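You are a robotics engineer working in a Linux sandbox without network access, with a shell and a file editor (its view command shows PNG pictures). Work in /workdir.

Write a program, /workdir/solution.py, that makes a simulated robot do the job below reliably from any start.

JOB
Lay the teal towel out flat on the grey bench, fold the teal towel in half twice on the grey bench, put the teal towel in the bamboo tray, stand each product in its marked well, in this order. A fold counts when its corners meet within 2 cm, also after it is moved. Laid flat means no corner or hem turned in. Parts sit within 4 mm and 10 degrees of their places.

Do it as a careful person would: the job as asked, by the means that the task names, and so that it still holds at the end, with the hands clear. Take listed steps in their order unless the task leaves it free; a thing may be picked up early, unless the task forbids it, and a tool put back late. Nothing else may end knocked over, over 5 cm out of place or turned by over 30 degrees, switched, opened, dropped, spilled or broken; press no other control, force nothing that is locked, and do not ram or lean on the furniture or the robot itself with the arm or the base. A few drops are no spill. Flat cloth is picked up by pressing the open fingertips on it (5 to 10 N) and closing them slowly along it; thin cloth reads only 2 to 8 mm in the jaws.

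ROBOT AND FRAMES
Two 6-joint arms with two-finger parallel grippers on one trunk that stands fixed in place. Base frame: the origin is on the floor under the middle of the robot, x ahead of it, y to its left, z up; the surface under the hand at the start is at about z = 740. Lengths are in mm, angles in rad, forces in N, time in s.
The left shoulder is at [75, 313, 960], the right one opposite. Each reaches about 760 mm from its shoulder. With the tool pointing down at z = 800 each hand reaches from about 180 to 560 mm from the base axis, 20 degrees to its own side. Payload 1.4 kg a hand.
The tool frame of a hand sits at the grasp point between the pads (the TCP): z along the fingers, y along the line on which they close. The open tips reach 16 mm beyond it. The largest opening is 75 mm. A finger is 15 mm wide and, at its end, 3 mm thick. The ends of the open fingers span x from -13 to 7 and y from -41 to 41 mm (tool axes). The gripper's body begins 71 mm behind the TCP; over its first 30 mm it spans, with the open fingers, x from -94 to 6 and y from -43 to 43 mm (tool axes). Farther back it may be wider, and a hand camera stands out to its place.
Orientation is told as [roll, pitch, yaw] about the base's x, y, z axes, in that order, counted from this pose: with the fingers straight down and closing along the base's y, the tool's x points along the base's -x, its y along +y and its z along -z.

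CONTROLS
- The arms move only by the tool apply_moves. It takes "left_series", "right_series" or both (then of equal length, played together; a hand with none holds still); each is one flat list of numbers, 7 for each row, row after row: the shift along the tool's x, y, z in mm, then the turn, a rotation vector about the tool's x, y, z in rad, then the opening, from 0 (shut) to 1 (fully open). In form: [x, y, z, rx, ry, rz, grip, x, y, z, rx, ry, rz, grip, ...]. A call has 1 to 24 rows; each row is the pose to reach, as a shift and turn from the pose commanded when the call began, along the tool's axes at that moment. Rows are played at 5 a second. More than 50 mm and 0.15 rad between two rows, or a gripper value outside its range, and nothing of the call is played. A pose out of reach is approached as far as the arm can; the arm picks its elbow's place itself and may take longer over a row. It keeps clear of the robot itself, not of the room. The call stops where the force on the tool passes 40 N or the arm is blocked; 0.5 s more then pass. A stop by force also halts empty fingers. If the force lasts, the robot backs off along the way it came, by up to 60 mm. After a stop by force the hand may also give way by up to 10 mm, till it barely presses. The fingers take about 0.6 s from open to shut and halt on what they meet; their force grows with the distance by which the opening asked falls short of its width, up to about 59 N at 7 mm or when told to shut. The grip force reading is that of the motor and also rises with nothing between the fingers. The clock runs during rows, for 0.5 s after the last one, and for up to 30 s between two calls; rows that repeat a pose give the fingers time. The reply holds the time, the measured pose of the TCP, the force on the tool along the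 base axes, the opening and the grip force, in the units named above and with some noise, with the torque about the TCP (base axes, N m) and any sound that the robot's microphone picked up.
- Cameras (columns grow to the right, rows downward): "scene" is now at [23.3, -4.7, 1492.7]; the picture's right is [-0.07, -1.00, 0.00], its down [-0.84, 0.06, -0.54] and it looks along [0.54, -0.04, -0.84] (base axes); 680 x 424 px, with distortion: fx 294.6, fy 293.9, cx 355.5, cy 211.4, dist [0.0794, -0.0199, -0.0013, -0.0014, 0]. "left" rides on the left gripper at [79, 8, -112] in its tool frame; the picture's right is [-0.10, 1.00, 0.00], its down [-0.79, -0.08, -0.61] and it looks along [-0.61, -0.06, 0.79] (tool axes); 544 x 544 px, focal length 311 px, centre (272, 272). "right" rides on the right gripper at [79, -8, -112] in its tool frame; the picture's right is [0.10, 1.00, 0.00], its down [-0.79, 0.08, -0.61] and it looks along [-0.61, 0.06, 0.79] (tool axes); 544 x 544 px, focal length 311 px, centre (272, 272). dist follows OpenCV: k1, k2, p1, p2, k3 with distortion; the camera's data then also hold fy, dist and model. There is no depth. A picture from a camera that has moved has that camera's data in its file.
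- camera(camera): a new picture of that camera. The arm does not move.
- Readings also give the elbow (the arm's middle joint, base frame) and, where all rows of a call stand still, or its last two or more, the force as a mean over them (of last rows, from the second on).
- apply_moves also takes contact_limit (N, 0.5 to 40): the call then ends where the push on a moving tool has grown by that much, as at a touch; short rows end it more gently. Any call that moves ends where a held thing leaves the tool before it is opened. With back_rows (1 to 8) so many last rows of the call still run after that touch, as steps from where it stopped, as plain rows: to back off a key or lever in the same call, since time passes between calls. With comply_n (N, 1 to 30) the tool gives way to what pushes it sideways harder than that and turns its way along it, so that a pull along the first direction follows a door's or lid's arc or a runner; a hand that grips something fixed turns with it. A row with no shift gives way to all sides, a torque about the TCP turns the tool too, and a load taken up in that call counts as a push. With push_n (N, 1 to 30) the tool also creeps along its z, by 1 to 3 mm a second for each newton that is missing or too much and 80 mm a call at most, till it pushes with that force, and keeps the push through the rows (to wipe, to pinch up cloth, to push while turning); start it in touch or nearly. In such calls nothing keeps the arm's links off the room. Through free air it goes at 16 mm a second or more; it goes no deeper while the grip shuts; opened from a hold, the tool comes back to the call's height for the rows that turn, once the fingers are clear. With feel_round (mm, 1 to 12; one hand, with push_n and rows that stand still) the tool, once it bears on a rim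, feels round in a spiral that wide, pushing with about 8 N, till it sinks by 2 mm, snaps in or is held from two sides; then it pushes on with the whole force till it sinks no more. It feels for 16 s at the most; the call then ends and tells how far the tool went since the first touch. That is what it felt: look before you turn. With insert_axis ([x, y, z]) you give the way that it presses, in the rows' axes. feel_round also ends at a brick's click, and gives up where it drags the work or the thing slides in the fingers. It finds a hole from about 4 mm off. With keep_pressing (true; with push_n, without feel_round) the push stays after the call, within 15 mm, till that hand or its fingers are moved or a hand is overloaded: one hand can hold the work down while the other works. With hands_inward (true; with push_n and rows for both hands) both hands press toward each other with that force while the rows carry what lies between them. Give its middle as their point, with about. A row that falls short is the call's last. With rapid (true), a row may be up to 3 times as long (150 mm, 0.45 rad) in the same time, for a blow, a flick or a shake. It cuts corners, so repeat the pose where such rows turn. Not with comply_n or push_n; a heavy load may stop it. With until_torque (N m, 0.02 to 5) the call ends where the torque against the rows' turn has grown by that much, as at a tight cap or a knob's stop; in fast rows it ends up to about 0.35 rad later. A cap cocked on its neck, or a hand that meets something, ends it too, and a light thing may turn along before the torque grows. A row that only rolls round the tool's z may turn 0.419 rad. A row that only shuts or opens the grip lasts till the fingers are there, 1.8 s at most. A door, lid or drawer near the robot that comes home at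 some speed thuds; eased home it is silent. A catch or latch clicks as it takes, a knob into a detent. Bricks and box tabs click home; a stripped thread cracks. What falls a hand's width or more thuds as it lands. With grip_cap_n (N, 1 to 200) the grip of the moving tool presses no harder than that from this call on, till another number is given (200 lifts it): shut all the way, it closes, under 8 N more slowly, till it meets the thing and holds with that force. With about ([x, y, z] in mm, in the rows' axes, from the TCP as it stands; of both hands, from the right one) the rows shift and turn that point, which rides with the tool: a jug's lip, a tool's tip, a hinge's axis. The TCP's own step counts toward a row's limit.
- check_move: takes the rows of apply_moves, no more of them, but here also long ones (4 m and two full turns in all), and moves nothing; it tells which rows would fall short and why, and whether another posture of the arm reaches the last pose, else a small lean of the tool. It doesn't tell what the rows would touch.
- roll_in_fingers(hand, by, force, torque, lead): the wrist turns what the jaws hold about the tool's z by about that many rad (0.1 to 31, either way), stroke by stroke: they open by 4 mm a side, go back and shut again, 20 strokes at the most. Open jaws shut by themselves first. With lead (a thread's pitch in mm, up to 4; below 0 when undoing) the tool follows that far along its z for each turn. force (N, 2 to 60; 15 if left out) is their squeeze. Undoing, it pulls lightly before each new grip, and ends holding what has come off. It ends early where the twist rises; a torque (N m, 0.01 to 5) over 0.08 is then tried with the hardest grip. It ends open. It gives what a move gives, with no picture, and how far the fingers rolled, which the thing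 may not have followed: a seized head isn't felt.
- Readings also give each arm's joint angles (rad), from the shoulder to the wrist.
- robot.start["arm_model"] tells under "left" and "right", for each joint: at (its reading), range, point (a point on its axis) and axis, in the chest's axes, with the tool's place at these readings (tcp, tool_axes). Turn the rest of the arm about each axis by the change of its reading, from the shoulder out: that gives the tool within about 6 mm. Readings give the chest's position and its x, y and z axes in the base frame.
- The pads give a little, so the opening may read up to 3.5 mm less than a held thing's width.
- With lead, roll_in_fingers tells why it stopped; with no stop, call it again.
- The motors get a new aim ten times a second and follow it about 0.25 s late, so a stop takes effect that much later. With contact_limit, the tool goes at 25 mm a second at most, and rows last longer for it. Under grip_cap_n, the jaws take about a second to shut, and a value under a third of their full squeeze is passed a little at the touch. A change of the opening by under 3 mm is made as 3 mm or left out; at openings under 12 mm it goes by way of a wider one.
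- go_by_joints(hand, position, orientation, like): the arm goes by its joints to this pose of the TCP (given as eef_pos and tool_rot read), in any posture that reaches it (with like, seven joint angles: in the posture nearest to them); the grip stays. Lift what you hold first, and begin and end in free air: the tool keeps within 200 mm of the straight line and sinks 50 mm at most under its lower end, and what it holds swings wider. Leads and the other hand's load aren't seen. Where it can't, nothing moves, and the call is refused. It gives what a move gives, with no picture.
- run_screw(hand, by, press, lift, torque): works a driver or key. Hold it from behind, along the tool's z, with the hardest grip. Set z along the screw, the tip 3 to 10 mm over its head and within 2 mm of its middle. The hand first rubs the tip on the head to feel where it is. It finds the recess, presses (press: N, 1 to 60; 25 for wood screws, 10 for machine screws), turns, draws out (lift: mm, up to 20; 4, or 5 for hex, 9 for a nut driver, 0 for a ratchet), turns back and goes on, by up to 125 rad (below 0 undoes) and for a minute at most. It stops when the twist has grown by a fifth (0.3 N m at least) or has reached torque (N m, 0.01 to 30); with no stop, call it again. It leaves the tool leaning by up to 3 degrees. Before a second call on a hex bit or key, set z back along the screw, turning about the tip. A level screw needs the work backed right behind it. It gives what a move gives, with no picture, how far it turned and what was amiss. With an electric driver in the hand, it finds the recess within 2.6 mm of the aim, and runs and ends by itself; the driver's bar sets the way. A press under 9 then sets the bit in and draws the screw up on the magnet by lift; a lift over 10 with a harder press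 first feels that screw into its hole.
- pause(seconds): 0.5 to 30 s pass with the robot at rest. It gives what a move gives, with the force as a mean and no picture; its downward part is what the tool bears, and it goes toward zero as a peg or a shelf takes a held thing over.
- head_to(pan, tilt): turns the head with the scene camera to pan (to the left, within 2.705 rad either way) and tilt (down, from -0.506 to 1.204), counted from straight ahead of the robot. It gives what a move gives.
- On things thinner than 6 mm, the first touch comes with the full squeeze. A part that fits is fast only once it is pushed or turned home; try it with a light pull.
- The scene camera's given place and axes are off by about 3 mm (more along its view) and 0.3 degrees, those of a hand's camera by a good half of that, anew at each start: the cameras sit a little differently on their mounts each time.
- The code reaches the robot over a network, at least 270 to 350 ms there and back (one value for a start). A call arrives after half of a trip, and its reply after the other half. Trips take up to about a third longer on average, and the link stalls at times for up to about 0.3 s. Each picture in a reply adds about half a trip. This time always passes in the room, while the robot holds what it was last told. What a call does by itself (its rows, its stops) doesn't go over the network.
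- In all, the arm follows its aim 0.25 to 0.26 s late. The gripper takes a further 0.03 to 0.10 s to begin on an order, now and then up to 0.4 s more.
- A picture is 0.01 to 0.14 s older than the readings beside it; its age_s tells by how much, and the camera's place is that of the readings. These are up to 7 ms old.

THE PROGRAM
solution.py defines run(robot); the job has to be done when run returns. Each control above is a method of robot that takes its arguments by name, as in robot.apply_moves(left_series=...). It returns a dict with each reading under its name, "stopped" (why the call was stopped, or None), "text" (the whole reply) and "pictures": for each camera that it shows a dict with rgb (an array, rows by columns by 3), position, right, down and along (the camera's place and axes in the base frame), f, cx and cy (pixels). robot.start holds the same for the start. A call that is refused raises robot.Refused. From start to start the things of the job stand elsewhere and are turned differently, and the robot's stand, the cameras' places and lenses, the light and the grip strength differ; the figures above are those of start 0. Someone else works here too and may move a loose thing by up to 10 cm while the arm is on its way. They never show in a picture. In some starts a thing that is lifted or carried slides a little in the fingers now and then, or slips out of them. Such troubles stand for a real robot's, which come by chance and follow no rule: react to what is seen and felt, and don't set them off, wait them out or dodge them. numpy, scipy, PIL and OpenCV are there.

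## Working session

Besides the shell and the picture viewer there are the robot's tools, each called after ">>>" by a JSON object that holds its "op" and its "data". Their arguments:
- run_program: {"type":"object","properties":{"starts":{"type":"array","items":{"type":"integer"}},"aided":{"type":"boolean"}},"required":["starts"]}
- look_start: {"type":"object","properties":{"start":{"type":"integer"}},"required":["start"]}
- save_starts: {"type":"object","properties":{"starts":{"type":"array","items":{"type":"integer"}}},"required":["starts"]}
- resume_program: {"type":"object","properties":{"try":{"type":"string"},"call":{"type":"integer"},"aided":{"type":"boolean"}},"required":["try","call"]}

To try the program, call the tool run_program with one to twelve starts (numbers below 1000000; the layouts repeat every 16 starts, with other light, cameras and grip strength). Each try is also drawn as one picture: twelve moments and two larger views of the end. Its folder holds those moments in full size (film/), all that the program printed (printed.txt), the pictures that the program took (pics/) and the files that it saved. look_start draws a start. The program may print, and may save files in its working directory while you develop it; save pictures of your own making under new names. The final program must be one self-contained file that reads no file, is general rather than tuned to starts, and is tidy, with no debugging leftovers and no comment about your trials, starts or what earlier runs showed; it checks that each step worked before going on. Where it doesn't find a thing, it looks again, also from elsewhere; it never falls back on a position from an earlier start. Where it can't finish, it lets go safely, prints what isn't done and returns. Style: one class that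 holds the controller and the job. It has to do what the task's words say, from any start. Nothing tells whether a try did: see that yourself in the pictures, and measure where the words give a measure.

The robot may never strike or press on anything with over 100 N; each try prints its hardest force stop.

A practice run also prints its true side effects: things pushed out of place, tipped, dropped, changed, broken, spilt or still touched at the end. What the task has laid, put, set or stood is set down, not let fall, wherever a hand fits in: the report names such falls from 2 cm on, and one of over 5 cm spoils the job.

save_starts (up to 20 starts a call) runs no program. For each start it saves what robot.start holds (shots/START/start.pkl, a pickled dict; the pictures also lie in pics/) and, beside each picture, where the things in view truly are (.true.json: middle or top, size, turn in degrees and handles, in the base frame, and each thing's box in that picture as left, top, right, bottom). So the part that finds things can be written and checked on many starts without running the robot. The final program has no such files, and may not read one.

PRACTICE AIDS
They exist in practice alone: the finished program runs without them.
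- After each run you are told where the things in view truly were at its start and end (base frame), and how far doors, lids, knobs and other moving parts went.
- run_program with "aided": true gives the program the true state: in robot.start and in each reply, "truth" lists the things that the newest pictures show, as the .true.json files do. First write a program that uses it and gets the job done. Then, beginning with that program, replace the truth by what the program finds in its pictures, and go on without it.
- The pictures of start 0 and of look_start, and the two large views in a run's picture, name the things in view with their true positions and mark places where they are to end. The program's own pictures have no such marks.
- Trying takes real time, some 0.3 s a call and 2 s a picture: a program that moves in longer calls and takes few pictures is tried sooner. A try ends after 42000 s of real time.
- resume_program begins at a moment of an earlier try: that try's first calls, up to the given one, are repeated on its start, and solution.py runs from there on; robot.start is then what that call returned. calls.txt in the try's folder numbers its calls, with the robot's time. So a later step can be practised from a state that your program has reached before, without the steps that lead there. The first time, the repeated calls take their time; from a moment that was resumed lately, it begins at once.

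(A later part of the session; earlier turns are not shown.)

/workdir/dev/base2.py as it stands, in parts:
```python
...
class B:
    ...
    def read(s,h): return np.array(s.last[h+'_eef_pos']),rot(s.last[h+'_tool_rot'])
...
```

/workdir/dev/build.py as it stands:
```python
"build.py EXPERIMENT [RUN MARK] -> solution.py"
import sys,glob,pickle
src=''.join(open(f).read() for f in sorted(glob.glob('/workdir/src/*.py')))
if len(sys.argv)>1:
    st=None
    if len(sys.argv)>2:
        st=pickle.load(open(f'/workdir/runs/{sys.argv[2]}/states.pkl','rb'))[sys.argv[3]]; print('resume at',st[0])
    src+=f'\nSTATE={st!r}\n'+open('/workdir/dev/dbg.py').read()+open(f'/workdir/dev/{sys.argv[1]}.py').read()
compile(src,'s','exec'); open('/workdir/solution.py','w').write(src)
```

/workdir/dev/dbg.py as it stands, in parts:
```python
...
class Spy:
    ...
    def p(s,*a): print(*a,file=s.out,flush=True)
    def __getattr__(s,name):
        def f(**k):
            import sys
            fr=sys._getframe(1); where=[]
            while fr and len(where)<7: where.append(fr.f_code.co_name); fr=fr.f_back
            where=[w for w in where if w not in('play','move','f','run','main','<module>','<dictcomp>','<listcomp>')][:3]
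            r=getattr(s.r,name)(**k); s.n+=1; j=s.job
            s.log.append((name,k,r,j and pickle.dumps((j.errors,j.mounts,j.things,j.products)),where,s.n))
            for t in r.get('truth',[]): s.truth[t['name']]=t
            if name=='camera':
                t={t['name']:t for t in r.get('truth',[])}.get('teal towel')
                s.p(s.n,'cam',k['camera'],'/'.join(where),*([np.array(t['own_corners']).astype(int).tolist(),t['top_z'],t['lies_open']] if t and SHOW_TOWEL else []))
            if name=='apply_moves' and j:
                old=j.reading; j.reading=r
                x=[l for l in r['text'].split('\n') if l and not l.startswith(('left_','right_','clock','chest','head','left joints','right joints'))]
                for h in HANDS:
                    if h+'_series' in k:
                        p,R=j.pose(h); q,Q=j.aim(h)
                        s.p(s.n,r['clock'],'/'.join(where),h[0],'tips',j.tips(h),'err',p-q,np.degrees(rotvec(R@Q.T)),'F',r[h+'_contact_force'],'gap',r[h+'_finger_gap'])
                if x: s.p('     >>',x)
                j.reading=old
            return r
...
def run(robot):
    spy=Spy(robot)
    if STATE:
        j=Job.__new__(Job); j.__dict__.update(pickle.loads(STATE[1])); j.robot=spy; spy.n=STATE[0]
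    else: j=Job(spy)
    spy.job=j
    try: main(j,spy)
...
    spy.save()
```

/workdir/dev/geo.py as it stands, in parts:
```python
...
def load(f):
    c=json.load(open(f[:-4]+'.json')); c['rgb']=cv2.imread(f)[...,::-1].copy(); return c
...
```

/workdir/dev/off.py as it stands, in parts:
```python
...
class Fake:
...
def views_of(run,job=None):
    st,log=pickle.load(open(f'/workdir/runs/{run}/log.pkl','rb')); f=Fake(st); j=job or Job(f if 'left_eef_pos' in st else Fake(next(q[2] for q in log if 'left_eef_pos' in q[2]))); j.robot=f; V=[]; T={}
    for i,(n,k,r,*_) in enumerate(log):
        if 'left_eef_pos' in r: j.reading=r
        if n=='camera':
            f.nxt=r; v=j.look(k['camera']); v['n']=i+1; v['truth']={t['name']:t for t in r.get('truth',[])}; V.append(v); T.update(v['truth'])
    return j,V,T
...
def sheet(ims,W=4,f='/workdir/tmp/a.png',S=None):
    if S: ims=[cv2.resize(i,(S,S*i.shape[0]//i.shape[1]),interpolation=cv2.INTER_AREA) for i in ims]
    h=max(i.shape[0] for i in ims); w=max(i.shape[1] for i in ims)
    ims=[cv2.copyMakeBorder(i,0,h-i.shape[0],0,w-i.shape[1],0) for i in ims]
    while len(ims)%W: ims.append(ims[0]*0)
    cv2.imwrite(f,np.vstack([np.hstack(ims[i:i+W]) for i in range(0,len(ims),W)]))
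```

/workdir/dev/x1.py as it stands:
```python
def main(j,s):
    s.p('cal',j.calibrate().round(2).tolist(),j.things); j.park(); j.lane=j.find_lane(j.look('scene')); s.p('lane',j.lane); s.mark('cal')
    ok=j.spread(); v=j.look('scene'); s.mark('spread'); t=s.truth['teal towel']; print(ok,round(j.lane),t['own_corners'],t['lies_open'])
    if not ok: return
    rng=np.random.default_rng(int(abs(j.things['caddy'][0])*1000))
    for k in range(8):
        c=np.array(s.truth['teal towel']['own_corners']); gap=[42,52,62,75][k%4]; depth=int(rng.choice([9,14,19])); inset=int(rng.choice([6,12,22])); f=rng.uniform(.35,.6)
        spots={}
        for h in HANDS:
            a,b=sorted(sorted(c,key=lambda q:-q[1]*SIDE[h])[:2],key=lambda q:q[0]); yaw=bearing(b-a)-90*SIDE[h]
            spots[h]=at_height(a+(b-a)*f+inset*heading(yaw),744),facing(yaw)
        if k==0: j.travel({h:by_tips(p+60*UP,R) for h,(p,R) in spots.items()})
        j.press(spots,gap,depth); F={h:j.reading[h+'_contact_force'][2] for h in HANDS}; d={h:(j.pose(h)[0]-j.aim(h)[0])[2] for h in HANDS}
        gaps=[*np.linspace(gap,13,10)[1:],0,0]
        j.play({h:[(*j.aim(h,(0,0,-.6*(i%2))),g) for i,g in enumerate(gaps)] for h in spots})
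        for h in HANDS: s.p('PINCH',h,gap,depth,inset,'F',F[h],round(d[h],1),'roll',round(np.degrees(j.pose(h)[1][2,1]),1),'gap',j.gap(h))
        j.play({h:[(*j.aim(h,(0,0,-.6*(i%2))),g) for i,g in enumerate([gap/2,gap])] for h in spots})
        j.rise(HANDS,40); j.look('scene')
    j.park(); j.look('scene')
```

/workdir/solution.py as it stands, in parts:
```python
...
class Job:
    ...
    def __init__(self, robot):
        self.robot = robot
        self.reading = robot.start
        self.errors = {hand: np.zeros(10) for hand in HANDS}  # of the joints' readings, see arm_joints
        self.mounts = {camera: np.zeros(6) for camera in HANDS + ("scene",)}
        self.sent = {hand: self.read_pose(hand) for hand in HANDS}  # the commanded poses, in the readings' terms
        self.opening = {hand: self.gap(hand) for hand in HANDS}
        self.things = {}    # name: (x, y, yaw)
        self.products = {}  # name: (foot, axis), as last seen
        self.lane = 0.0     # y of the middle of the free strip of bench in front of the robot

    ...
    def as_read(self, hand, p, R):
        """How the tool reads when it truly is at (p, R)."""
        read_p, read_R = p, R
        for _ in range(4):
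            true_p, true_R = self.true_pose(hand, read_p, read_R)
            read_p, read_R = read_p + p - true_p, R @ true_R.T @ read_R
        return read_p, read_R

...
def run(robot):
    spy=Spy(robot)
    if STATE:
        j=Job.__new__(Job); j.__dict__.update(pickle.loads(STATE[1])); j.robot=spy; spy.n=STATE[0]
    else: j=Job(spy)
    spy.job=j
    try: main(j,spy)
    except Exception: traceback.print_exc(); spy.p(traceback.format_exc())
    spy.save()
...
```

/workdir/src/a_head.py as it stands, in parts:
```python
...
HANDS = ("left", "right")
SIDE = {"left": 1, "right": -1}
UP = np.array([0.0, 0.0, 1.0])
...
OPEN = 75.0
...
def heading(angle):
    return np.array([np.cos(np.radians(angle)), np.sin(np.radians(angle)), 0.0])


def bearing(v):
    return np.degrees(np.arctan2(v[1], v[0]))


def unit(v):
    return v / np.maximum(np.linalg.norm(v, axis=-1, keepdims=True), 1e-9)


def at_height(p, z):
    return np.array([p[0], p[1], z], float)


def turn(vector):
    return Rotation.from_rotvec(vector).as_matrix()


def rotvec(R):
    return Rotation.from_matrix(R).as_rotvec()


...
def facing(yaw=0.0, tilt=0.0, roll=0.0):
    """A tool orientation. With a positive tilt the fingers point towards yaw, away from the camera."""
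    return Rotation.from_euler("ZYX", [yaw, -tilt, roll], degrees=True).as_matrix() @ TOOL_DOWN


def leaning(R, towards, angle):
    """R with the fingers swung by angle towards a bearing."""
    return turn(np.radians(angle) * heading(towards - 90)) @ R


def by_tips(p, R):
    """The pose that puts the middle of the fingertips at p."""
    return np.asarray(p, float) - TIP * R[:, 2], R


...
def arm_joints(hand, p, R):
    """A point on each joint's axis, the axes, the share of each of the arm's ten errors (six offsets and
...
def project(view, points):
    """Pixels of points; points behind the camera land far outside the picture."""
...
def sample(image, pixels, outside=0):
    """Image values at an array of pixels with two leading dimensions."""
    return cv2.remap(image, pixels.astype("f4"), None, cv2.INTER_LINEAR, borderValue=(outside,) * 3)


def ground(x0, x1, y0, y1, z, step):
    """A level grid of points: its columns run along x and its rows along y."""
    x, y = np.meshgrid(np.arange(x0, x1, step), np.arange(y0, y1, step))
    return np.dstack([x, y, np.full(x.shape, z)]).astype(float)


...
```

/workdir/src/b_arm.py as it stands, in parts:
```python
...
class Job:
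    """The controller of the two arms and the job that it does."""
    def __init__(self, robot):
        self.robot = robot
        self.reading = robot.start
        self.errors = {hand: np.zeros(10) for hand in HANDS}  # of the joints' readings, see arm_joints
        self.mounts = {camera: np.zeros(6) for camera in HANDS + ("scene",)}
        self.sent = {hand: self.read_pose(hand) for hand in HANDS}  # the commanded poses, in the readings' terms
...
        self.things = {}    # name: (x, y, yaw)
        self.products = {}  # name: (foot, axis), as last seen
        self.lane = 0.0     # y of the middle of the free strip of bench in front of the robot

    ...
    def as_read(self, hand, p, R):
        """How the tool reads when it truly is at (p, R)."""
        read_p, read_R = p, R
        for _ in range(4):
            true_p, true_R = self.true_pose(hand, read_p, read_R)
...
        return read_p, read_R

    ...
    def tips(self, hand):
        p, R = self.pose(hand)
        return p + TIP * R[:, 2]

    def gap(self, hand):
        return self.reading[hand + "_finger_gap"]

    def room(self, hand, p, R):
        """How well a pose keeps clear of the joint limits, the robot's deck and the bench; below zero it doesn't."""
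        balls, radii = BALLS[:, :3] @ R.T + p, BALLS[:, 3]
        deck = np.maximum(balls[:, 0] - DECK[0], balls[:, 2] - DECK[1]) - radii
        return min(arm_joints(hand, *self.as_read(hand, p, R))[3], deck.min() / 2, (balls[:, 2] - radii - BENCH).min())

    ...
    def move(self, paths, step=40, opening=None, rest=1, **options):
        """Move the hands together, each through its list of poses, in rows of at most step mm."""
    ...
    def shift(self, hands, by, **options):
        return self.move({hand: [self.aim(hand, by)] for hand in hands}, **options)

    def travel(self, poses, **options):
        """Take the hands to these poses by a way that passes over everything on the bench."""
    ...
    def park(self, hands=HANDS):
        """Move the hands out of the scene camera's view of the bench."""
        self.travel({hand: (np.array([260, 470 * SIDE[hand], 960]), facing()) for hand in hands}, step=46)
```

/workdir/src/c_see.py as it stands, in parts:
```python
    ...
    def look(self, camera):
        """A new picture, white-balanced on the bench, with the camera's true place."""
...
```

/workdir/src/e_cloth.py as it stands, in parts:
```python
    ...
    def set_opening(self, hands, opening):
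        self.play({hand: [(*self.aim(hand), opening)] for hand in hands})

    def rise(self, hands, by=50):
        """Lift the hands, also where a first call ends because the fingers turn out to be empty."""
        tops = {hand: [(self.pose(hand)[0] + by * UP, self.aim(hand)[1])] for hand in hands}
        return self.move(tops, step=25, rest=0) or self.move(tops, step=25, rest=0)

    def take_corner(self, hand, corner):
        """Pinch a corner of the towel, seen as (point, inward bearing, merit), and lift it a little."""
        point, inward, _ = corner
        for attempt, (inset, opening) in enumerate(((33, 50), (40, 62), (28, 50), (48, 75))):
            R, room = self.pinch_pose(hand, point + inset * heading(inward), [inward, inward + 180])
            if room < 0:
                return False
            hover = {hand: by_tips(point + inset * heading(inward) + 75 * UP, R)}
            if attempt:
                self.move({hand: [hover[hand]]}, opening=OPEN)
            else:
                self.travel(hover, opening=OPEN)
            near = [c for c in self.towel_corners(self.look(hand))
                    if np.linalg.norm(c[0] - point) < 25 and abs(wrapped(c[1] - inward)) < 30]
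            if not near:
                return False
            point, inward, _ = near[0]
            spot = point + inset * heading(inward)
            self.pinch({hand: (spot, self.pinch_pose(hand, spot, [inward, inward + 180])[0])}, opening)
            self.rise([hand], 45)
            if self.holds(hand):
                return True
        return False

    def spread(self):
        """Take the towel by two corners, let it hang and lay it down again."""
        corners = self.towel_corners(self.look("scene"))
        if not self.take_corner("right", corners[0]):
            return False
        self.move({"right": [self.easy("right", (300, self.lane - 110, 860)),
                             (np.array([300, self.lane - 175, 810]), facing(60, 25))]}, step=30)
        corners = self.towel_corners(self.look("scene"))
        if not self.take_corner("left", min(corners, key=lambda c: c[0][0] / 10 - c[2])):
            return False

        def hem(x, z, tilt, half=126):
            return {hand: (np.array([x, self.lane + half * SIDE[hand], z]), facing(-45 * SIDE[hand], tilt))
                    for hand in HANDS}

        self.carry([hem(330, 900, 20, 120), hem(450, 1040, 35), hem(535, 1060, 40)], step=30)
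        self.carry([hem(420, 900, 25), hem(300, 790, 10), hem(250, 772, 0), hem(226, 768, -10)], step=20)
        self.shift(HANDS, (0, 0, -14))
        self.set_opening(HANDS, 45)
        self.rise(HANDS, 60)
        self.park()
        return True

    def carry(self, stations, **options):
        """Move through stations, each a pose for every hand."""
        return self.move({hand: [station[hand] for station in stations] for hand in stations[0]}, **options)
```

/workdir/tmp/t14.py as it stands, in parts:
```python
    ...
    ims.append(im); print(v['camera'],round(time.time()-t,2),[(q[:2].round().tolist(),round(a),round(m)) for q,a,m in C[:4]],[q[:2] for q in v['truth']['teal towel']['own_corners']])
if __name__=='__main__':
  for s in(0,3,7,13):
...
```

```bash
cd /workdir; python3 - <<'E'
b=open('src/b_arm.py').read()
b=b.replace("read_p, read_R = read_p + p - true_p, R @ true_R.T @ read_R","read_p, read_R = read_p + p - true_p, turn(rotvec(R @ true_R.T @ read_R))")
b=b.replace("self.opening = {hand: self.gap(hand) for hand in HANDS}","self.opening = {hand: OPEN for hand in HANDS}")
open('src/b_arm.py','w').write(b)
d=open('dev/dbg.py').read()
d=d.replace("except Exception: traceback.print_exc(); spy.p(traceback.format_exc())","except Exception as e: print('EXC',repr(e)[:150]); spy.p(traceback.format_exc())")
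open('dev/dbg.py','w').write(d)
E
grep -v cam runs/019_start11/out.txt | head -48 | cut -c1-190 | sed 's/  */ /g'
```

```text
1 3.3 travel/park/calibrate l tips [259.5 471.7 945.9] err [-0.4 1.6 1.9] [ 0.5 0.2 -0.1] F [0.4, 0.7, 1.1] gap 75.0
1 3.3 travel/park/calibrate r tips [ 255. -469.3 943.1] err [-4.8 0.8 -0.9] [-0.2 0.6 -0.2] F [-0.1, 0.8, 0.6] gap 75.0
3 9.0 travel/calibrate l tips [516.6 177. 931.2] err [-3.7 0.3 2.2] [-0.2 0.3 -0.3] F [-2.1, 1.2, -2.0] gap 75.0
3 9.0 travel/calibrate r tips [ 294.6 -330.1 950.8] err [-0.7 1.6 -1.1] [0.2 0.4 0.2] F [1.2, 0.1, 0.2] gap 75.0
6 15.1 travel/calibrate l tips [549. 161.9 883.7] err [0. 2.5 3.4] [-0.5 -0.1 0.2] F [-0.3, 0.9, 0.7] gap 75.0
6 15.1 travel/calibrate r tips [ 256.8 -335.8 911.8] err [ 0.4 -0.2 0. ] [-0.1 0.2 -0.2] F [0.7, -0.1, -0.2] gap 75.0
9 19.6 travel/calibrate l tips [563. 177.3 887.4] err [-2.7 -5.2 -0.4] [ 15.3 -4. -22.2] F [3.5, -2.1, 0.7] gap 75.0
9 19.6 travel/calibrate r tips [ 248.5 -338.7 921.4] err [ 3.6 1.2 -6.4] [-15.5 1.5 34.8] F [0.8, -0.3, 0.1] gap 75.0
 >> ["right hand out of reach, approached as far as the arm can: row 13 (row 13: the arm would meet the robot's body; short by 2.0 mm and 0.157 rad)"]
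cal [0.96, 0.95, 0.97, 0.99, 0.83, 0.98, 0.96] {'bench': array([597.7, -53. , -0. ]), 'tray': array([ 325.2, -347. , 5.2]), 'caddy': array([634.4, 151. , 8.4])}
12 24.7 travel/park l tips [259.9 468.8 944.2] err [-0. -1. 0.2] [-0.5 0.3 0.4] F [-0.9, -0.2, 0.0] gap 75.0
12 24.7 travel/park r tips [ 261.6 -467.2 944.1] err [1.3 2.6 0.1] [ 0.6 -1. -0.4] F [-0.6, 1.7, -0.8] gap 75.0
lane -35.0
==== MARK cal 13 24.7 37
15 29.9 travel/take_corner/spread r tips [312. -25.2 825.1] err [2.2 1.8 6.1] [ 0.5 -0.4 0. ] F [0.9, 1.1, 1.4] gap 75.0
17 32.0 press/pinch/take_corner r tips [313.3 -26.9 764.4] err [2.5 3.8 6.4] [ 0.6 -0.6 -0.1] F [-1.3, -0.7, 1.5] gap 50.1
18 33.9 press/pinch/take_corner r tips [313.2 -29.4 745.6] err [ 5. 5.3 15.6] [ 0.8 -0.9 -0.1] F [-1.6, -1.3, 6.4] gap 50.1
19 42.8 pinch/take_corner/spread r tips [312.8 -28.8 745.6] err [ 4.6 5.7 15.6] [ 1.4 -0.7 -0.1] F [-0.3, -0.1, 6.8] gap 7.3
20 44.3 rise/take_corner/spread r tips [312.1 -27. 791.8] err [-0.4 2. 1.2] [ 0.8 0.2 -0.1] F [0.8, -0.1, -2.3] gap 7.0
21 47.8 spread/_run_code r tips [ 304.6 -202.4 797.9] err [1.1 1.8 2.4] [ 0.1 -0.2 -0.8] F [1.6, 1.8, -1.4] gap 6.4
23 52.5 travel/take_corner/spread l tips [284.7 9.3 821.3] err [-1.4 -0.9 2.3] [-0.2 0.3 0. ] F [0.9, -0.3, 1.2] gap 75.0
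25 54.6 press/pinch/take_corner l tips [283. 10.3 759.8] err [-2.9 -1.6 1.8] [-0.3 0.2 0.4] F [4.5, -3.9, 0.2] gap 50.1
26 56.5 press/pinch/take_corner l tips [284.3 11.1 749.1] err [-4.5 -2.6 19.1] [-0.2 0.5 0.4] F [-2.7, 2.1, 10.5] gap 50.1
27 66.1 pinch/take_corner/spread l tips [285.7 11.3 748.9] err [-3. -2.3 18.9] [-0.4 1. 0.3] F [-0.1, -0.9, 9.8] gap 4.8
28 67.7 rise/take_corner/spread l tips [284.1 11.2 790.6] err [-1.6 -0.1 -3.3] [-0.4 1.1 0.3] F [-1.0, 1.2, -3.9] gap 4.5
29 70.2 carry/spread l tips [332.9 80.8 883.1] err [-205.9 -6.5 -161.7] [14.6 14.8 0.4] F [-0.4, -0.1, 0.1] gap 0.0
29 70.2 carry/spread r tips [ 335.3 -149.9 886.7] err [-203.6 6.9 -158.4] [-13.4 13.6 1.1] F [1.1, 0.8, 0.8] gap 6.4
 >> ['stopped in row 6 (left hand): the held thing left the tool; the commanded pose is now the measured one']
30 74.8 carry/spread l tips [238.1 93. 756.5] err [13. 1.2 4.5] [-4.1 -3.8 -0.3] F [-3.3, 3.6, 1.3] gap 0.0
30 74.8 carry/spread r tips [ 243.9 -159.4 754.8] err [18.4 2.1 2.8] [ 5.5 -5.2 0.3] F [-2.0, -1.1, 2.1] gap 6.4
 >> ['right hand out of reach, approached as far as the arm can: row 18 (row 18: the arm would meet the other arm; short by 6.0 mm and 0.035 rad)']
31 75.8 shift/spread l tips [237.5 93.9 750.6] err [-0.5 0.8 8. ] [ 0.5 0.3 -0. ] F [-0.5, 1.0, 0.3] gap 0.0
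31 75.8 shift/spread r tips [ 244.4 -158.5 747.2] err [0.6 0.9 6.4] [-0. 0. -0.2] F [-0.8, -0.7, 8.2] gap 6.4
 >> ['left hand out of reach, approached as far as the arm can: row 1 (row 1: the arm would meet the other arm; short by 9.0 mm and 0.0 rad)']
32 77.5 set_opening/spread/_run_code l tips [237.5 93. 749.5] err [-0.1 -0.9 -1.1] [-0.1 -0.2 0.2] F [0.0, 0.4, -0.4] gap 45.1
32 77.5 set_opening/spread/_run_code r tips [ 244. -158.9 749. ] err [-0.4 -0.3 1.9] [-0.2 0.3 0.1] F [-0.3, 0.4, 0.7] gap 45.4
33 78.9 rise/spread l tips [236.1 93.6 806.1] err [-1.3 0.6 -3.4] [-0. -0.1 0.2] F [0.3, -0.7, -2.7] gap 45.1
33 78.9 rise/spread r tips [ 241.5 -161.1 801.6] err [-2.4 -2.2 -7.4] [-0.4 0.2 -0.1] F [0.6, 0.6, -2.4] gap 45.4
34 80.2 travel/park/spread l tips [237.6 93. 870.1] err [ -21.5 -378. -74. ] [ 1.9 4.7 -45.1] F [-1.0, 1.0, -4.0] gap 45.1
34 80.2 travel/park/spread r tips [ 242. -161.4 841.3] err [ -17.4 309.1 -102.7] [-0.9 2.6 45. ] F [0.8, 0.1, -0.7] gap 45.4
 >> ['right hand out of reach, approached as far as the arm can: row 2 (row 2: the arm would meet the other arm; short by 26.0 mm and 0.0 rad)']
==== MARK spread 35 80.2 309
36 82.0 travel/_run_code l tips [240.7 90. 876.5] err [-162.9 128.6 72.4] [ 3.6 2.7 22.7] F [-2.0, 2.5, -0.4] gap 45.1
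36 82.0 travel/_run_code r tips [ 248.1 -165. 873.9] err [-26.4 19.5 69.8] [ -2.4 1.6 -23.2] F [-2.2, 0.4, 0.4] gap 45.4
 >> ['left hand out of reach, approached as far as the arm can: row 2 (row 2: the arm would meet the other arm; short by 33.0 mm and 0.07 rad)']
37 83.7 press/_run_code l tips [241. 89.7 876.4] err [-162.8 128.5 118.4] [ 3.6 2.6 22.7] F [-0.5, 0.0, 1.0] gap 42.0
37 83.7 press/_run_code r tips [ 252.7 -167.6 857.5] err [-21.9 16.8 99.5] [ -1.6 1. -19.5] F [-1.5, 0.8, 0.4] gap 42.3
 >> ['left hand out of reach, approached as far as the arm can: row 1 (row 1: the arm would meet the other arm; short by 39.0 mm and 0.07 rad)']
```

```bash
cd /workdir; cat > dev/x2.py <<'E'
def main(j,s):
    j.park(); rng=np.random.default_rng(int(abs(s.start['left_eef_pos'][0])*10)); out=[]
    def ask(T):
        a={}
        for h in T:
            p0,F=j.sent[h]; a[h+'_series']=[float(v) for p,R in T[h] for v in[*((p-p0)@F),*rotvec(F.T@R),.3]]
        try: t=s.r.check_move(**a)['text']
        except Exception as e: t='REF '+str(e)
        out.append((T,t))
    n=0
    while n<220:
        C=np.array([rng.uniform(230,480),rng.uniform(-100,60),rng.choice([760,760,830,930])]); th=rng.uniform(-60,60); d=heading(90+th); T={}
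        for h in HANDS:
            R=leaning(leaning(facing(th-SIDE[h]*rng.uniform(30,100)),th-90*SIDE[h],rng.uniform(-10,30)),th,rng.uniform(-25,35))
            T[h]=[(C+d*SIDE[h]*w,R) for w in np.linspace(190,30,21)]
        if min(j.room(h,*T[h][i]) for h in HANDS for i in(0,10,20))>3: ask(T); n+=1
    n=0
    while n<120:
        h=HANDS[n%2]; y=rng.uniform(-100,480)*SIDE[h]; z=rng.choice([760,760,830,900]); R=facing(bearing(np.array([200,y-300*SIDE[h]]))+rng.uniform(-100,100),rng.uniform(-20,45),rng.uniform(-20,20))
        T={h:[(np.array([x,y,z]),R) for x in np.linspace(370,170,21)]}
        if min(arm_joints(h,*T[h][i])[3] for i in(0,10,20))>3: ask(T); n+=1
    pickle.dump(out,open('chk.pkl','wb'))
E
python3 dev/build.py x2
```

```text
(no output)
```

>>> {"op": "run_program", "data": {"starts": [0,1], "aided": true}}

```text
start 0: the program ran to its end; ended at 138 s after 341 calls; force stops 0; side effects: none; picture: runs/020_start0/film.png
truly, at the start (base frame, mm): teal towel middle [404.0, 1.0, 758.0], its own corners [[280.0, -23.0, 743.0], [403.0, -98.0, 743.0], [526.0, -28.0, 743.0], [370.0, 110.0, 743.0]], 35% lying open; grey bench top [600.0, -55.0, 740.0], turned -90.0 degrees; facial tray top [399.0, -414.0, 745.0], turned -112.0 degrees; facial caddy middle [657.0, 210.0, 750.0], turned 38.0 degrees; small cleanser bottle middle [473.0, 266.0, 792.0], turned -85.0 degrees; small toner bottle middle [478.0, 198.0, 788.0], turned -85.0 degrees; small serum bottle middle [467.0, 334.0, 781.0], turned -85.0 degrees; small mask jar middle [410.0, 193.0, 769.0], turned -85.0 degrees; small cream jar middle [399.0, 328.0, 768.0], turned -85.0 degrees; small eye gel vial middle [405.0, 261.0, 776.0], turned -85.0 degrees;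 goods board middle [439.0, 263.0, 744.0], turned -85.0 degrees; bamboo tray middle [399.0, -414.0, 751.0], turned -112.0 degrees
truly, at the end (base frame, mm): teal towel middle [404.0, 1.0, 758.0], its own corners [[280.0, -23.0, 743.0], [403.0, -98.0, 743.0], [526.0, -28.0, 743.0], [370.0, 110.0, 743.0]], 35% lying open; grey bench top [600.0, -55.0, 740.0], turned -90.0 degrees; facial tray top [399.0, -414.0, 745.0], turned -112.0 degrees; facial caddy middle [657.0, 210.0, 750.0], turned 38.0 degrees; small cleanser bottle middle [473.0, 266.0, 792.0], turned -85.0 degrees; small toner bottle middle [478.0, 198.0, 788.0], turned -85.0 degrees; small serum bottle middle [467.0, 334.0, 781.0], turned -85.0 degrees; small mask jar middle [410.0, 193.0, 769.0], turned -85.0 degrees; small cream jar middle [399.0, 328.0, 768.0], turned -85.0 degrees; small eye gel vial middle [405.0, 261.0, 776.0], turned -85.0 degrees; bamboo tray middle [399.0, -414.0, 751.0], turned -112.0 degrees; goods board middle [439.0, 263.0, 744.0], turned -85.0 degrees

start 1: the program ran to its end; ended at 115 s after 341 calls; force stops 0; side effects: none; picture: runs/020_start1/film.png
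truly, at the start (base frame, mm): teal towel middle [404.0, 1.0, 758.0], its own corners [[280.0, -23.0, 743.0], [403.0, -98.0, 743.0], [526.0, -28.0, 743.0], [370.0, 110.0, 743.0]], 35% lying open; grey bench top [600.0, -55.0, 740.0], turned -90.0 degrees; facial tray top [405.0, -368.0, 745.0], turned -71.0 degrees; facial caddy middle [634.0, 233.0, 750.0], turned 106.0 degrees; small cleanser bottle middle [462.0, 247.0, 792.0], turned -90.0 degrees; small toner bottle middle [463.0, 179.0, 788.0], turned -90.0 degrees; small serum bottle middle [461.0, 315.0, 781.0], turned -90.0 degrees; small mask jar middle [395.0, 178.0, 769.0], turned -90.0 degrees; small cream jar middle [393.0, 314.0, 768.0], turned -90.0 degrees; small eye gel vial middle [394.0, 246.0, 776.0], turned -90.0 degrees; goods board middle [428.0, 247.0, 744.0], turned -90.0 degrees; bamboo tray middle [405.0, -368.0, 751.0], turned -71.0 degrees
truly, at the end (base frame, mm): teal towel middle [404.0, 1.0, 758.0], its own corners [[280.0, -23.0, 743.0], [403.0, -98.0, 743.0], [526.0, -28.0, 743.0], [370.0, 110.0, 743.0]], 35% lying open; grey bench top [600.0, -55.0, 740.0], turned -90.0 degrees; facial tray top [405.0, -368.0, 745.0], turned -71.0 degrees; facial caddy middle [634.0, 233.0, 750.0], turned 106.0 degrees; small cleanser bottle middle [462.0, 247.0, 792.0], turned -90.0 degrees; small toner bottle middle [463.0, 179.0, 788.0], turned -90.0 degrees; small serum bottle middle [461.0, 315.0, 781.0], turned -90.0 degrees; small mask jar middle [395.0, 178.0, 769.0], turned -90.0 degrees; small cream jar middle [393.0, 314.0, 768.0], turned -90.0 degrees; small eye gel vial middle [394.0, 246.0, 776.0], turned -90.0 degrees; bamboo tray middle [405.0, -368.0, 751.0], turned -71.0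 degrees; goods board middle [428.0, 247.0, 744.0], turned -90.0 degrees
```

```bash
cd /workdir; python3 - <<'E'
import pickle,re,collections
o=pickle.load(open('runs/020_start0/chk.pkl','rb'))
for i in(0,1,2,221,222): print(o[i][1][:500],'\n')
print(collections.Counter(re.sub(r'[\d.]+','#',m) for T,t in o for m in re.findall(r'\(([^)]*)\)',t)[:1]).most_common(8))
E
```

```text
every row is in reach 

left hand would fall short: row 15, 16, 17 (row 15: the arm would meet the other arm; short by 8.0 mm and 0.0 rad; another posture of the arm reaches the last pose)
right hand would fall short: row 16, 17 (row 16: the arm would meet the other arm; short by 8.0 mm and 0.0 rad; another posture of the arm reaches the last pose) 

every row is in reach 

every row is in reach 

every row is in reach 

[("row #: the arm would meet the robot's body; short by # mm and # rad; no clear posture reaches the last pose from here", 80), ('row #: the arm would meet the other arm; short by # mm and # rad; another posture of the arm reaches the last pose', 63), ("row #: the arm would meet the robot's body; short by # mm and # rad; another posture of the arm reaches the last pose", 30), ("row #: the arm would meet the robot's body; short by # mm and # rad; no clear posture reaches the last pose from here; it does with the tool turned by [-#, #, -#] rad about the base axes", 8), ("row #: the arm would meet the robot's body; short by # mm and # rad; no clear posture reaches the last pose from here; it does with the tool turned by [-#, #, #] rad about the base axes", 2), ("row #: the arm would meet the robot's body; short by # mm and # rad; no clear posture reaches the last pose from here; it does with the tool turned by [#, #, -#] rad about the base axes", 2), ("row #: the arm would meet the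 robot's body; short by # mm and # rad; no clear posture reaches the last pose from here; it does with the tool turned by [#, -#, #] rad about the base axes", 1)]
```

```bash
cd /workdir; cat > tmp/t17.py <<'E'
exec(open('dev/off.py').read())
import re
from scipy.optimize import least_squares
O=sum((pickle.load(open(f'runs/020_start{s}/chk.pkl','rb')) for s in(0,1)),[])
def frames(h,p,R):
    P,A,_,_=arm_joints(h,p,R); link=unit(P[4]-P[3]); fore=unit(P[3]-P[2]); n=-A[4]
    return [(P[3],np.c_[fore,A[1],np.cross(A[1],fore)]),(P[4],np.c_[link,A[1],n]),(P[4],np.c_[R[:,2],np.cross(n,R[:,2]),n]),(p,R)]
two=[];one=[]
for T,t in O:
    m=re.findall(r'\(row (\d+): ([^;]*);',t); first=min(((int(a),b) for a,b in m),default=(99,''))
    if len(T)==2:
        if first[0]==99 or 'other arm' in first[1]:
            for i in([0,7,12,16,20] if first[0]==99 else range(0,first[0],1)):
                if first[0]==99 or i>=first[0]-3: two.append(([frames(h,*T[h][i]) for h in HANDS],i==first[0]-1))
    elif first[0]==99 or 'body' in first[1]:
        h=next(iter(T))
        for i in([20] if first[0]==99 else range(max(0,first[0]-2),first[0])): one.append((frames(h,*T[h][i]),i==first[0]-1,T[h][i],h))
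print(len(two),sum(b for _,b in two),len(one),sum(b[1] for b in one))
B=[(0,-90,0,0,35),(0,-30,0,0,35),(0,0,0,0,40),(1,0,0,0,40),(1,0,0,50,35),(1,-30,0,50,35),(1,0,0,-40,30),(2,40,0,40,35),(3,-70,25,-80,25),(3,-70,-25,-80,25),(3,0,25,-85,22),(3,0,-25,-85,22),(3,92,0,-115,20),(3,-44,0,-120,40)]
idx=np.array([b[0] for b in B]); x0=np.array([b[1:] for b in B],float)
def pack(F): return np.array([[f[k][0] for k in idx] for f in F]),np.array([[f[k][1] for k in idx] for f in F])
L=pack([t[0][0] for t in two]); Rr=pack([t[0][1] for t in two]); S=pack([t[0] for t in one]); y2=np.array([t[1] for t in two]); y1=np.array([t[1] for t in one])
def dist(x):
    b=x[:-2].reshape(-1,4); c=lambda F:F[0]+np.einsum('nkij,kj->nki',F[1],b[:,:3])
    d=np.linalg.norm(c(L)[:,:,None]-c(Rr)[:,None],axis=-1)-b[:,3]-b[:,3,None]; q=c(S)
    e=np.hypot(np.maximum(q[...,0]-x[-2],0),np.maximum(q[...,2]-x[-1],0))+np.minimum(0,np.maximum(q[...,0]-x[-2],q[...,2]-x[-1]))-b[:,3]
    return d.reshape(len(d),-1),e
X0=np.r_[x0.ravel(),155,865]
def f(x):
    d,e=dist(x); d=d.min(1); e=e.min(1)
    return np.r_[np.where(y2,np.maximum(d+2,0),np.minimum(d-2,0)),np.where(y1,np.maximum(e+2,0),np.minimum(e-2,0)),(x-X0)*.12]
print(np.percentile(abs(f(X0)),[50,90,99]))
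x=least_squares(f,X0,loss='soft_l1',f_scale=3,max_nfev=60).x; r=f(x); print(np.percentile(abs(r[:len(y2)]),[50,90,99]),np.percentile(abs(r[len(y2):-len(x)]),[50,90,99]))
d,e=dist(x); k=d[y2].argmin(1); cnt=np.bincount(np.r_[k//len(B),k%len(B)],minlength=len(B)); c1=np.bincount(e[y1].argmin(1),minlength=len(B))
for i,b in enumerate(x[:-2].reshape(-1,4)): print(idx[i],b.round(),cnt[i],c1[i])
print(x[-2:])
for t,q in zip(one,r[len(y2):]):
    if abs(q)>12: print(t[3],t[1],t[2][0],q.round())
E
python3 tmp/t17.py | head -60
```

```text
1565 140 434 194
[ 0.   36.53 67.38]
[ 0.    4.25 22.18] [ 0.   11.8  72.47]
0 [-86.  -6.  -3.  22.] 0 0
0 [-31.  -7.   0.   6.] 0 0
0 [-10.  -4.   9.   6.] 0 0
1 [ 5.  3. -2.  1.] 0 0
1 [12. 25. 41.  5.] 2 2
1 [ 7.  9. 83.  8.] 4 17
1 [  5.   4. -68.   6.] 6 0
2 [78. -8. 63.  3.] 5 42
3 [-90.  27. -65.  11.] 118 7
3 [-115.  -12.  -57.    9.] 85 10
3 [ -1.  17. -16.  11.] 2 58
3 [-57. -35. -42.  10.] 58 16
3 [ 104.    2. -130.  -20.] 0 42
3 [ -41.    6. -137.  -43.] 0 0
[175.08 901.38]
right False [ 170.   -475.69  760.  ] -63.0
left False [220.  115.9 830. ] -14.0
left True [210.   132.77 760.  ] 27.0
left True [220.  176.5 830. ] 18.0
right False [ 250.   -425.75  830.  ] -19.0
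right False [ 170.   -442.01  830.  ] -19.0
right False [ 170.   -431.91  760.  ] -16.0
right True [ 270.   -316.07  900.  ] 77.0
right True [ 190.   -335.99  900.  ] 20.0
left True [180.   221.33 900.  ] 16.0
left True [200.    81.97 830.  ] 13.0
left False [180.   475.08 830.  ] -17.0
right False [ 230.   -452.96  760.  ] -82.0
left False [230.   411.15 760.  ] -74.0
right True [ 190.   -237.97  830.  ] 14.0
left False [220.   427.24 760.  ] -93.0
right False [170.   -56.59 760.  ] -15.0
left False [230.   475.69 760.  ] -80.0
left False [220.    84.13 830.  ] -16.0
right True [220.   -40.29 830.  ] 19.0
right True [ 220.   -306.84  830.  ] 28.0
left False [170.   447.32 760.  ] -69.0
left False [280.   -27.53 760.  ] -12.0
right True [ 210.   -231.66  830.  ] 14.0
left False [220.    26.74 830.  ] -34.0
left True [240.   421.28 900.  ] 43.0
left False [170.   469.31 760.  ] -35.0
left False [170.   434.21 830.  ] -29.0
right False [ 210.   -479.24  760.  ] -18.0
left True [200.    61.82 830.  ] 19.0
left True [200.   294.28 900.  ] 26.0
right False [ 220.   -429.16  830.  ] -26.0
left True [200.    -9.64 830.  ] 25.0
right True [ 240.   -216.15  900.  ] 47.0
left True [260.   144.13 760.  ] 15.0
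left False [180.  475.5 760. ] -16.0
left False [210.   450.73 760.  ] -40.0
left True [230.   -47.79 760.  ] 15.0
right True [ 210.   -380.36  830.  ] 22.0
right False [ 210.   -438.05  760.  ] -28.0
left False [170.   472.39 760.  ] -25.0
left True [200.   341.07 900.  ] 22.0
```

```bash
cd /workdir; ls runs/019_start11/pics | tr '\n' ' '; python3 - <<'E'
import cv2,glob,numpy as np
fs=sorted(glob.glob('/workdir/runs/019_start11/pics/*scene.png')); f2=sorted(glob.glob('/workdir/runs/019_start11/film/*'))
print(f2)
a=[cv2.resize(cv2.imread(f)[60:400,150:560],(700,580),interpolation=cv2.INTER_CUBIC) for f in (fs[4],fs[5])]
cv2.imwrite('/workdir/tmp/a.png',np.hstack(a))
E
```

```text
000_left.json 000_left.png 000_right.json 000_right.png 000_scene.json 000_scene.png 002_scene.json 002_scene.png 005_left.json 005_left.png 006_right.json 006_right.png 009_left.json 009_left.png 010_right.json 010_right.png 012_left.json 012_left.png 013_right.json 013_right.png 016_scene.json 016_scene.png 017_scene.json 017_scene.png 019_right.json 019_right.png 027_scene.json 027_scene.png 029_left.json 029_left.png 044_scene.json 044_scene.png 053_scene.json 053_scene.png 061_scene.json 061_scene.png 071_scene.json 071_scene.png 079_scene.json 079_scene.png 087_scene.json 087_scene.png 095_scene.json 095_scene.png 102_scene.json 102_scene.png 110_scene.json 110_scene.png 112_scene.json 112_scene.png ['/workdir/runs/019_start11/film/00_0s.png', '/workdir/runs/019_start11/film/01_15s.png', '/workdir/runs/019_start11/film/02_26s.png', '/workdir/runs/019_start11/film/03_48s.png', '/workdir/runs/019_start11/film/04_75s.png', '/workdir/runs/019_start11/film/05_88s.png', '/workdir/runs/019_start11/film/06_104s.png', '/workdir/runs/019_start11/film/07_120s.png', '/workdir/runs/019_start11/film/08_140s.png',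 '/workdir/runs/019_start11/film/09_158s.png', '/workdir/runs/019_start11/film/10_185s.png', '/workdir/runs/019_start11/film/11_195s.png']
```

View /workdir/tmp/a.png

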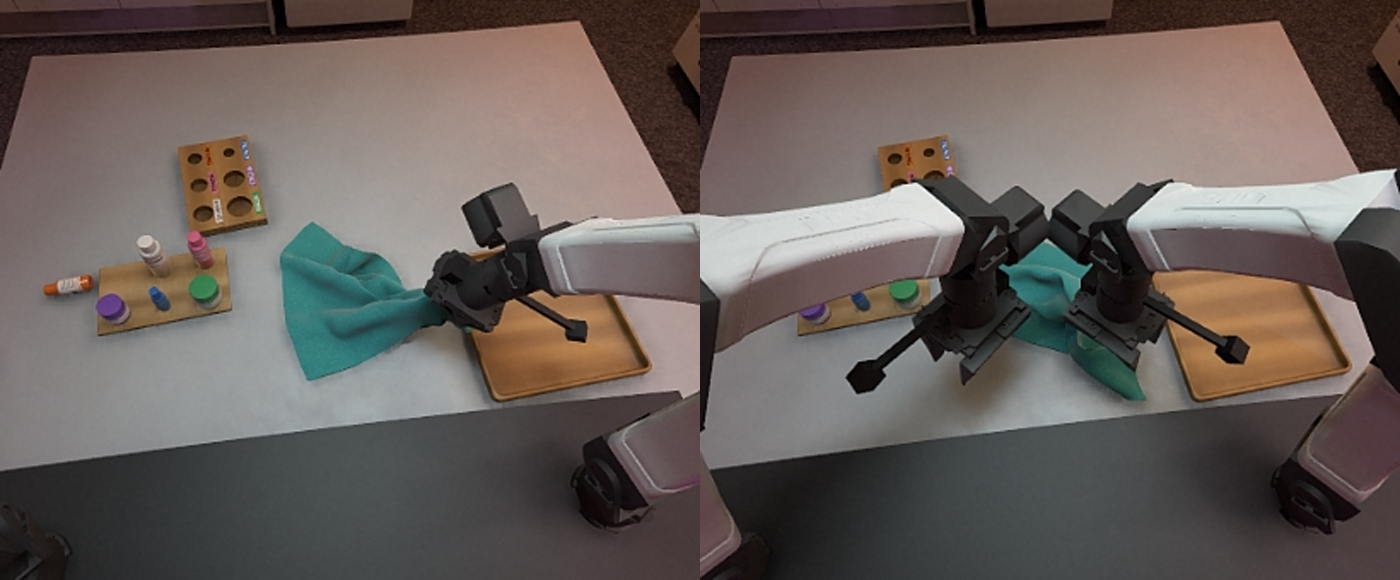

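```bash
cd /workdir; python3 - <<'E'
e=open('src/e_cloth.py').read()
e=e.replace("((33, 50), (40, 62), (28, 50), (48, 75))","((24, 42), (33, 50), (40, 62), (48, 75))")
old=e[e.index("        def hem("):e.index("        self.shift(HANDS, (0, 0, -14))")]
e=e.replace(old,'''        half = min(128, np.linalg.norm(self.tips("left") - self.tips("right")) / 2 - 3)

        def hem(x, z, yaw, reach):
            return {hand: by_tips((x, self.lane + half * SIDE[hand], z),
                                  leaning(leaning(facing(-yaw * SIDE[hand]), -90 * SIDE[hand], 20), 0, reach))
                    for hand in HANDS}

        if not (self.carry([hem(330, 880, 50, 10), hem(450, 1025, 50, 25), hem(545, 1050, 50, 32)], step=30)
                and self.carry([hem(425, 885, 50, 20), hem(305, 775, 55, 5), hem(255, 757, 60, 0), hem(232, 753, 60, -5)], step=20)):
            self.set_opening(HANDS, 45)
            self.rise(HANDS, 60)
            self.park()
            return False
''').replace("self.shift(HANDS, (0, 0, -14))","self.shift(HANDS, (0, 0, -12))")
open('src/e_cloth.py','w').write(e)
x=open('dev/x1.py').read()
x=x.replace("for k in range(8):","for k in range(9):\n        if s.truth['teal towel']['lies_open']<.85: break")
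x=x.replace("        if k==0: j.travel({h:by_tips(p+60*UP,R) for h,(p,R) in spots.items()})","""        if k>4:
            gap,inset=[(42,24),(50,33),(50,26),(34,20),(42,18)][rng.integers(5)]
            for h in HANDS:
                a,b=sorted(sorted(c,key=lambda q:-q[1]*SIDE[h])[:2],key=lambda q:q[0]); yaw=bearing(b-a)-45*SIDE[h]
                spots[h]=at_height(a+inset*heading(yaw),744),facing(yaw,4)
        if k==0: j.travel({h:by_tips(p+60*UP,R) for h,(p,R) in spots.items()})
        else: j.move({h:[by_tips(p+40*UP,R)] for h,(p,R) in spots.items()})""").replace("s.p('PINCH',h,","s.p('PINCH','edge' if k<5 else 'corner',h,").replace("gap=[42,52,62,75][k%4]","gap=[36,44,52,62,75][k%5]")
open('dev/x1.py','w').write(x)
E
cat > dev/clear.py <<'E'
exec(open('/workdir/dev/off.py').read())
def balls(h,p,R):
    P,A,_,_=arm_joints(h,p,R)
    T=np.array([[92,0,-115,20],[-85,28,-78,17],[-85,-28,-78,17],[-44,0,-100,42],[-44,0,-140,35],[0,0,0,12]])
    return np.r_[np.c_[T[:,:3]@R.T+p,T[:,3]],[[*(P[4]+A[4]*72),40],[*(P[4]+A[4]*30),38],[*P[3],45],[*(.7*P[3]+.3*P[2]),40]]]
def apart(st):
    a,b=(balls(h,*st[h]) for h in HANDS); return (np.linalg.norm(a[:,None,:3]-b[:,:3],axis=-1)-a[:,3,None]-b[:,3]).min()
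st=pickle.load(open('/workdir/shots/0/start.pkl','rb')); J=Job(Fake(st))
def rep(st): return '[%3.0f %3.0f |%3.0f]'%(*[J.room(h,*st[h]) for h in HANDS],apart(st))
E
cat > tmp/t18.py <<'E'
exec(open('dev/clear.py').read())
print(rep({'left':by_tips((237,93,870),facing(-45)),'right':by_tips((242,-161,870),facing(45))}))
for lane in(-93,-30,60):
  for half in(105,128):
    def hem(x,z,yaw,reach): return {h:by_tips((x,lane+half*SIDE[h],z),leaning(leaning(facing(-yaw*SIDE[h]),-90*SIDE[h],20),0,reach)) for h in HANDS}
    print(lane,half,*[rep(hem(*a)) for a in((330,880,50,10),(450,1025,50,25),(545,1050,50,32),(425,885,50,20),(305,775,55,5),(255,757,60,0),(232,745,60,-5),(232,880,60,-5))])
E
python3 tmp/t18.py
```

```text
[ 33  34 | 13]
-93 105 [ 41  41 | 84] [ 12  29 | 84] [ -7  12 | 84] [ 41  55 | 84] [ 34  34 | 79] [ 17  17 | 76] [ 10  10 | 76] [ 43  34 | 76]
-93 128 [ 41  41 |130] [ 16  28 |130] [ -4  12 |130] [ 46  54 |130] [ 34  34 |125] [ 17  17 |122] [ 10  10 |122] [ 43  32 |122]
-30 105 [ 41  41 | 84] [ 22  29 | 84] [  2   8 | 84] [ 53  57 | 84] [ 34  34 | 79] [ 17  17 | 76] [ 10  10 | 76] [ 43  40 | 76]
-30 128 [ 41  41 |130] [ 25  30 |130] [  4  10 |130] [ 57  56 |130] [ 34  34 |125] [ 17  17 |122] [ 10  10 |122] [ 42  38 |122]
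60 105 [ 41  41 | 84] [ 30  18 | 84] [ 10  -2 | 84] [ 56  48 | 84] [ 34  34 | 79] [ 17  17 | 76] [ 10  10 | 76] [ 37  43 | 76]
60 128 [ 41  41 |130] [ 30  21 |130] [ 11   1 |130] [ 55  52 |130] [ 34  34 |125] [ 17  17 |122] [ 10  10 |122] [ 35  43 |122]
```

```bash
cd /workdir; sed -i 's/hem(545, 1050, 50, 32)/hem(525, 1045, 50, 38)/; s/hem(232, 753, 60, -5)/hem(226, 753, 60, -5)/' src/e_cloth.py; sed -i 's/(545,1050,50,32)/(525,1045,50,38)/' tmp/t18.py; python3 tmp/t18.py | cut -c1-60; python3 dev/build.py x1
cat > dev/grid.py <<'E'
"grid.py RUN what[,what] : rectified scene pictures of all starts of a run; what = index into the scene views"
exec(open('/workdir/dev/off.py').read())
def load(d):
    st,log=pickle.load(open(d+'/log.pkl','rb')); f=Fake(st); j=Job(Fake(next(q[2] for q in log if 'left_eef_pos' in q[2]))); j.robot=f
    if 'left_eef_pos' in st: j.reading=st
    return j,f,log
def views(d,cams=('scene','left','right'),sel=None):
    j,f,log=load(d); V=[]
    for n,k,r,state,where,i in log:
        if 'left_eef_pos' in r: j.reading=r
        if n=='camera' and k['camera'] in cams and (sel is None or sel(i,where)):
            j.errors,j.mounts,j.things,j.products=pickle.loads(state); f.nxt=r; v=j.look(k['camera']); v.update(n=i,where=where,truth={t['name']:t for t in r.get('truth',[])},reading=j.reading,state=state); V.append(v)
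    return j,V
def level(v,box=(160,620,-290,170),lane=0,k=1.):
    g=ground(box[0],box[1],box[2]+lane,box[3]+lane,744,k); im=(sample(v['rgb'],project(v,g))[...,::-1]*190).clip(0,255).astype('u1'); im=np.rot90(im.transpose(1,0,2),2).copy()
    px=lambda q:(int(im.shape[1]-1-(q[1]-g[0,0,1])/k),int(im.shape[0]-1-(q[0]-g[0,0,0])/k))
    for q in v['truth'].get('teal towel',{}).get('own_corners',[]): cv2.circle(im,px(q),3,(0,0,255),-1)
    return im,px
if __name__=='__main__':
    ims=[]; idx=[int(a) for a in sys.argv[2].split(',')]
    for d in sorted(glob.glob(f'/workdir/runs/{sys.argv[1]}*')):
        j,V=views(d,('scene',))
        for i in idx:
            if -len(V)<=i<len(V):
                v=V[i]; t=v['truth'].get('teal towel'); y=t['centre'][1]+60 if t else 0; im,_=level(v,lane=y)
                cv2.putText(im,f"{d.split('start')[1]} #{v['n']} {t and t['lies_open']}",(4,22),0,.8,(0,0,0),2); ims.append(im)
    sheet(ims,int(sys.argv[3]) if len(sys.argv)>3 else 4,S=int(sys.argv[4]) if len(sys.argv)>4 else 300)
E
```

```text
[ 33  34 | 13]
-93 105 [ 41  41 | 84] [ 12  29 | 84] [  8  28 | 84] [ 41  5
-93 128 [ 41  41 |130] [ 16  28 |130] [ 12  29 |130] [ 46  5
-30 105 [ 41  41 | 84] [ 22  29 | 84] [ 18  24 | 84] [ 53  5
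-30 128 [ 41  41 |130] [ 25  30 |130] [ 20  26 |130] [ 57  5
60 105 [ 41  41 | 84] [ 30  18 | 84] [ 27  13 | 84] [ 56  48
60 128 [ 41  41 |130] [ 30  21 |130] [ 28  17 |130] [ 55  52
```

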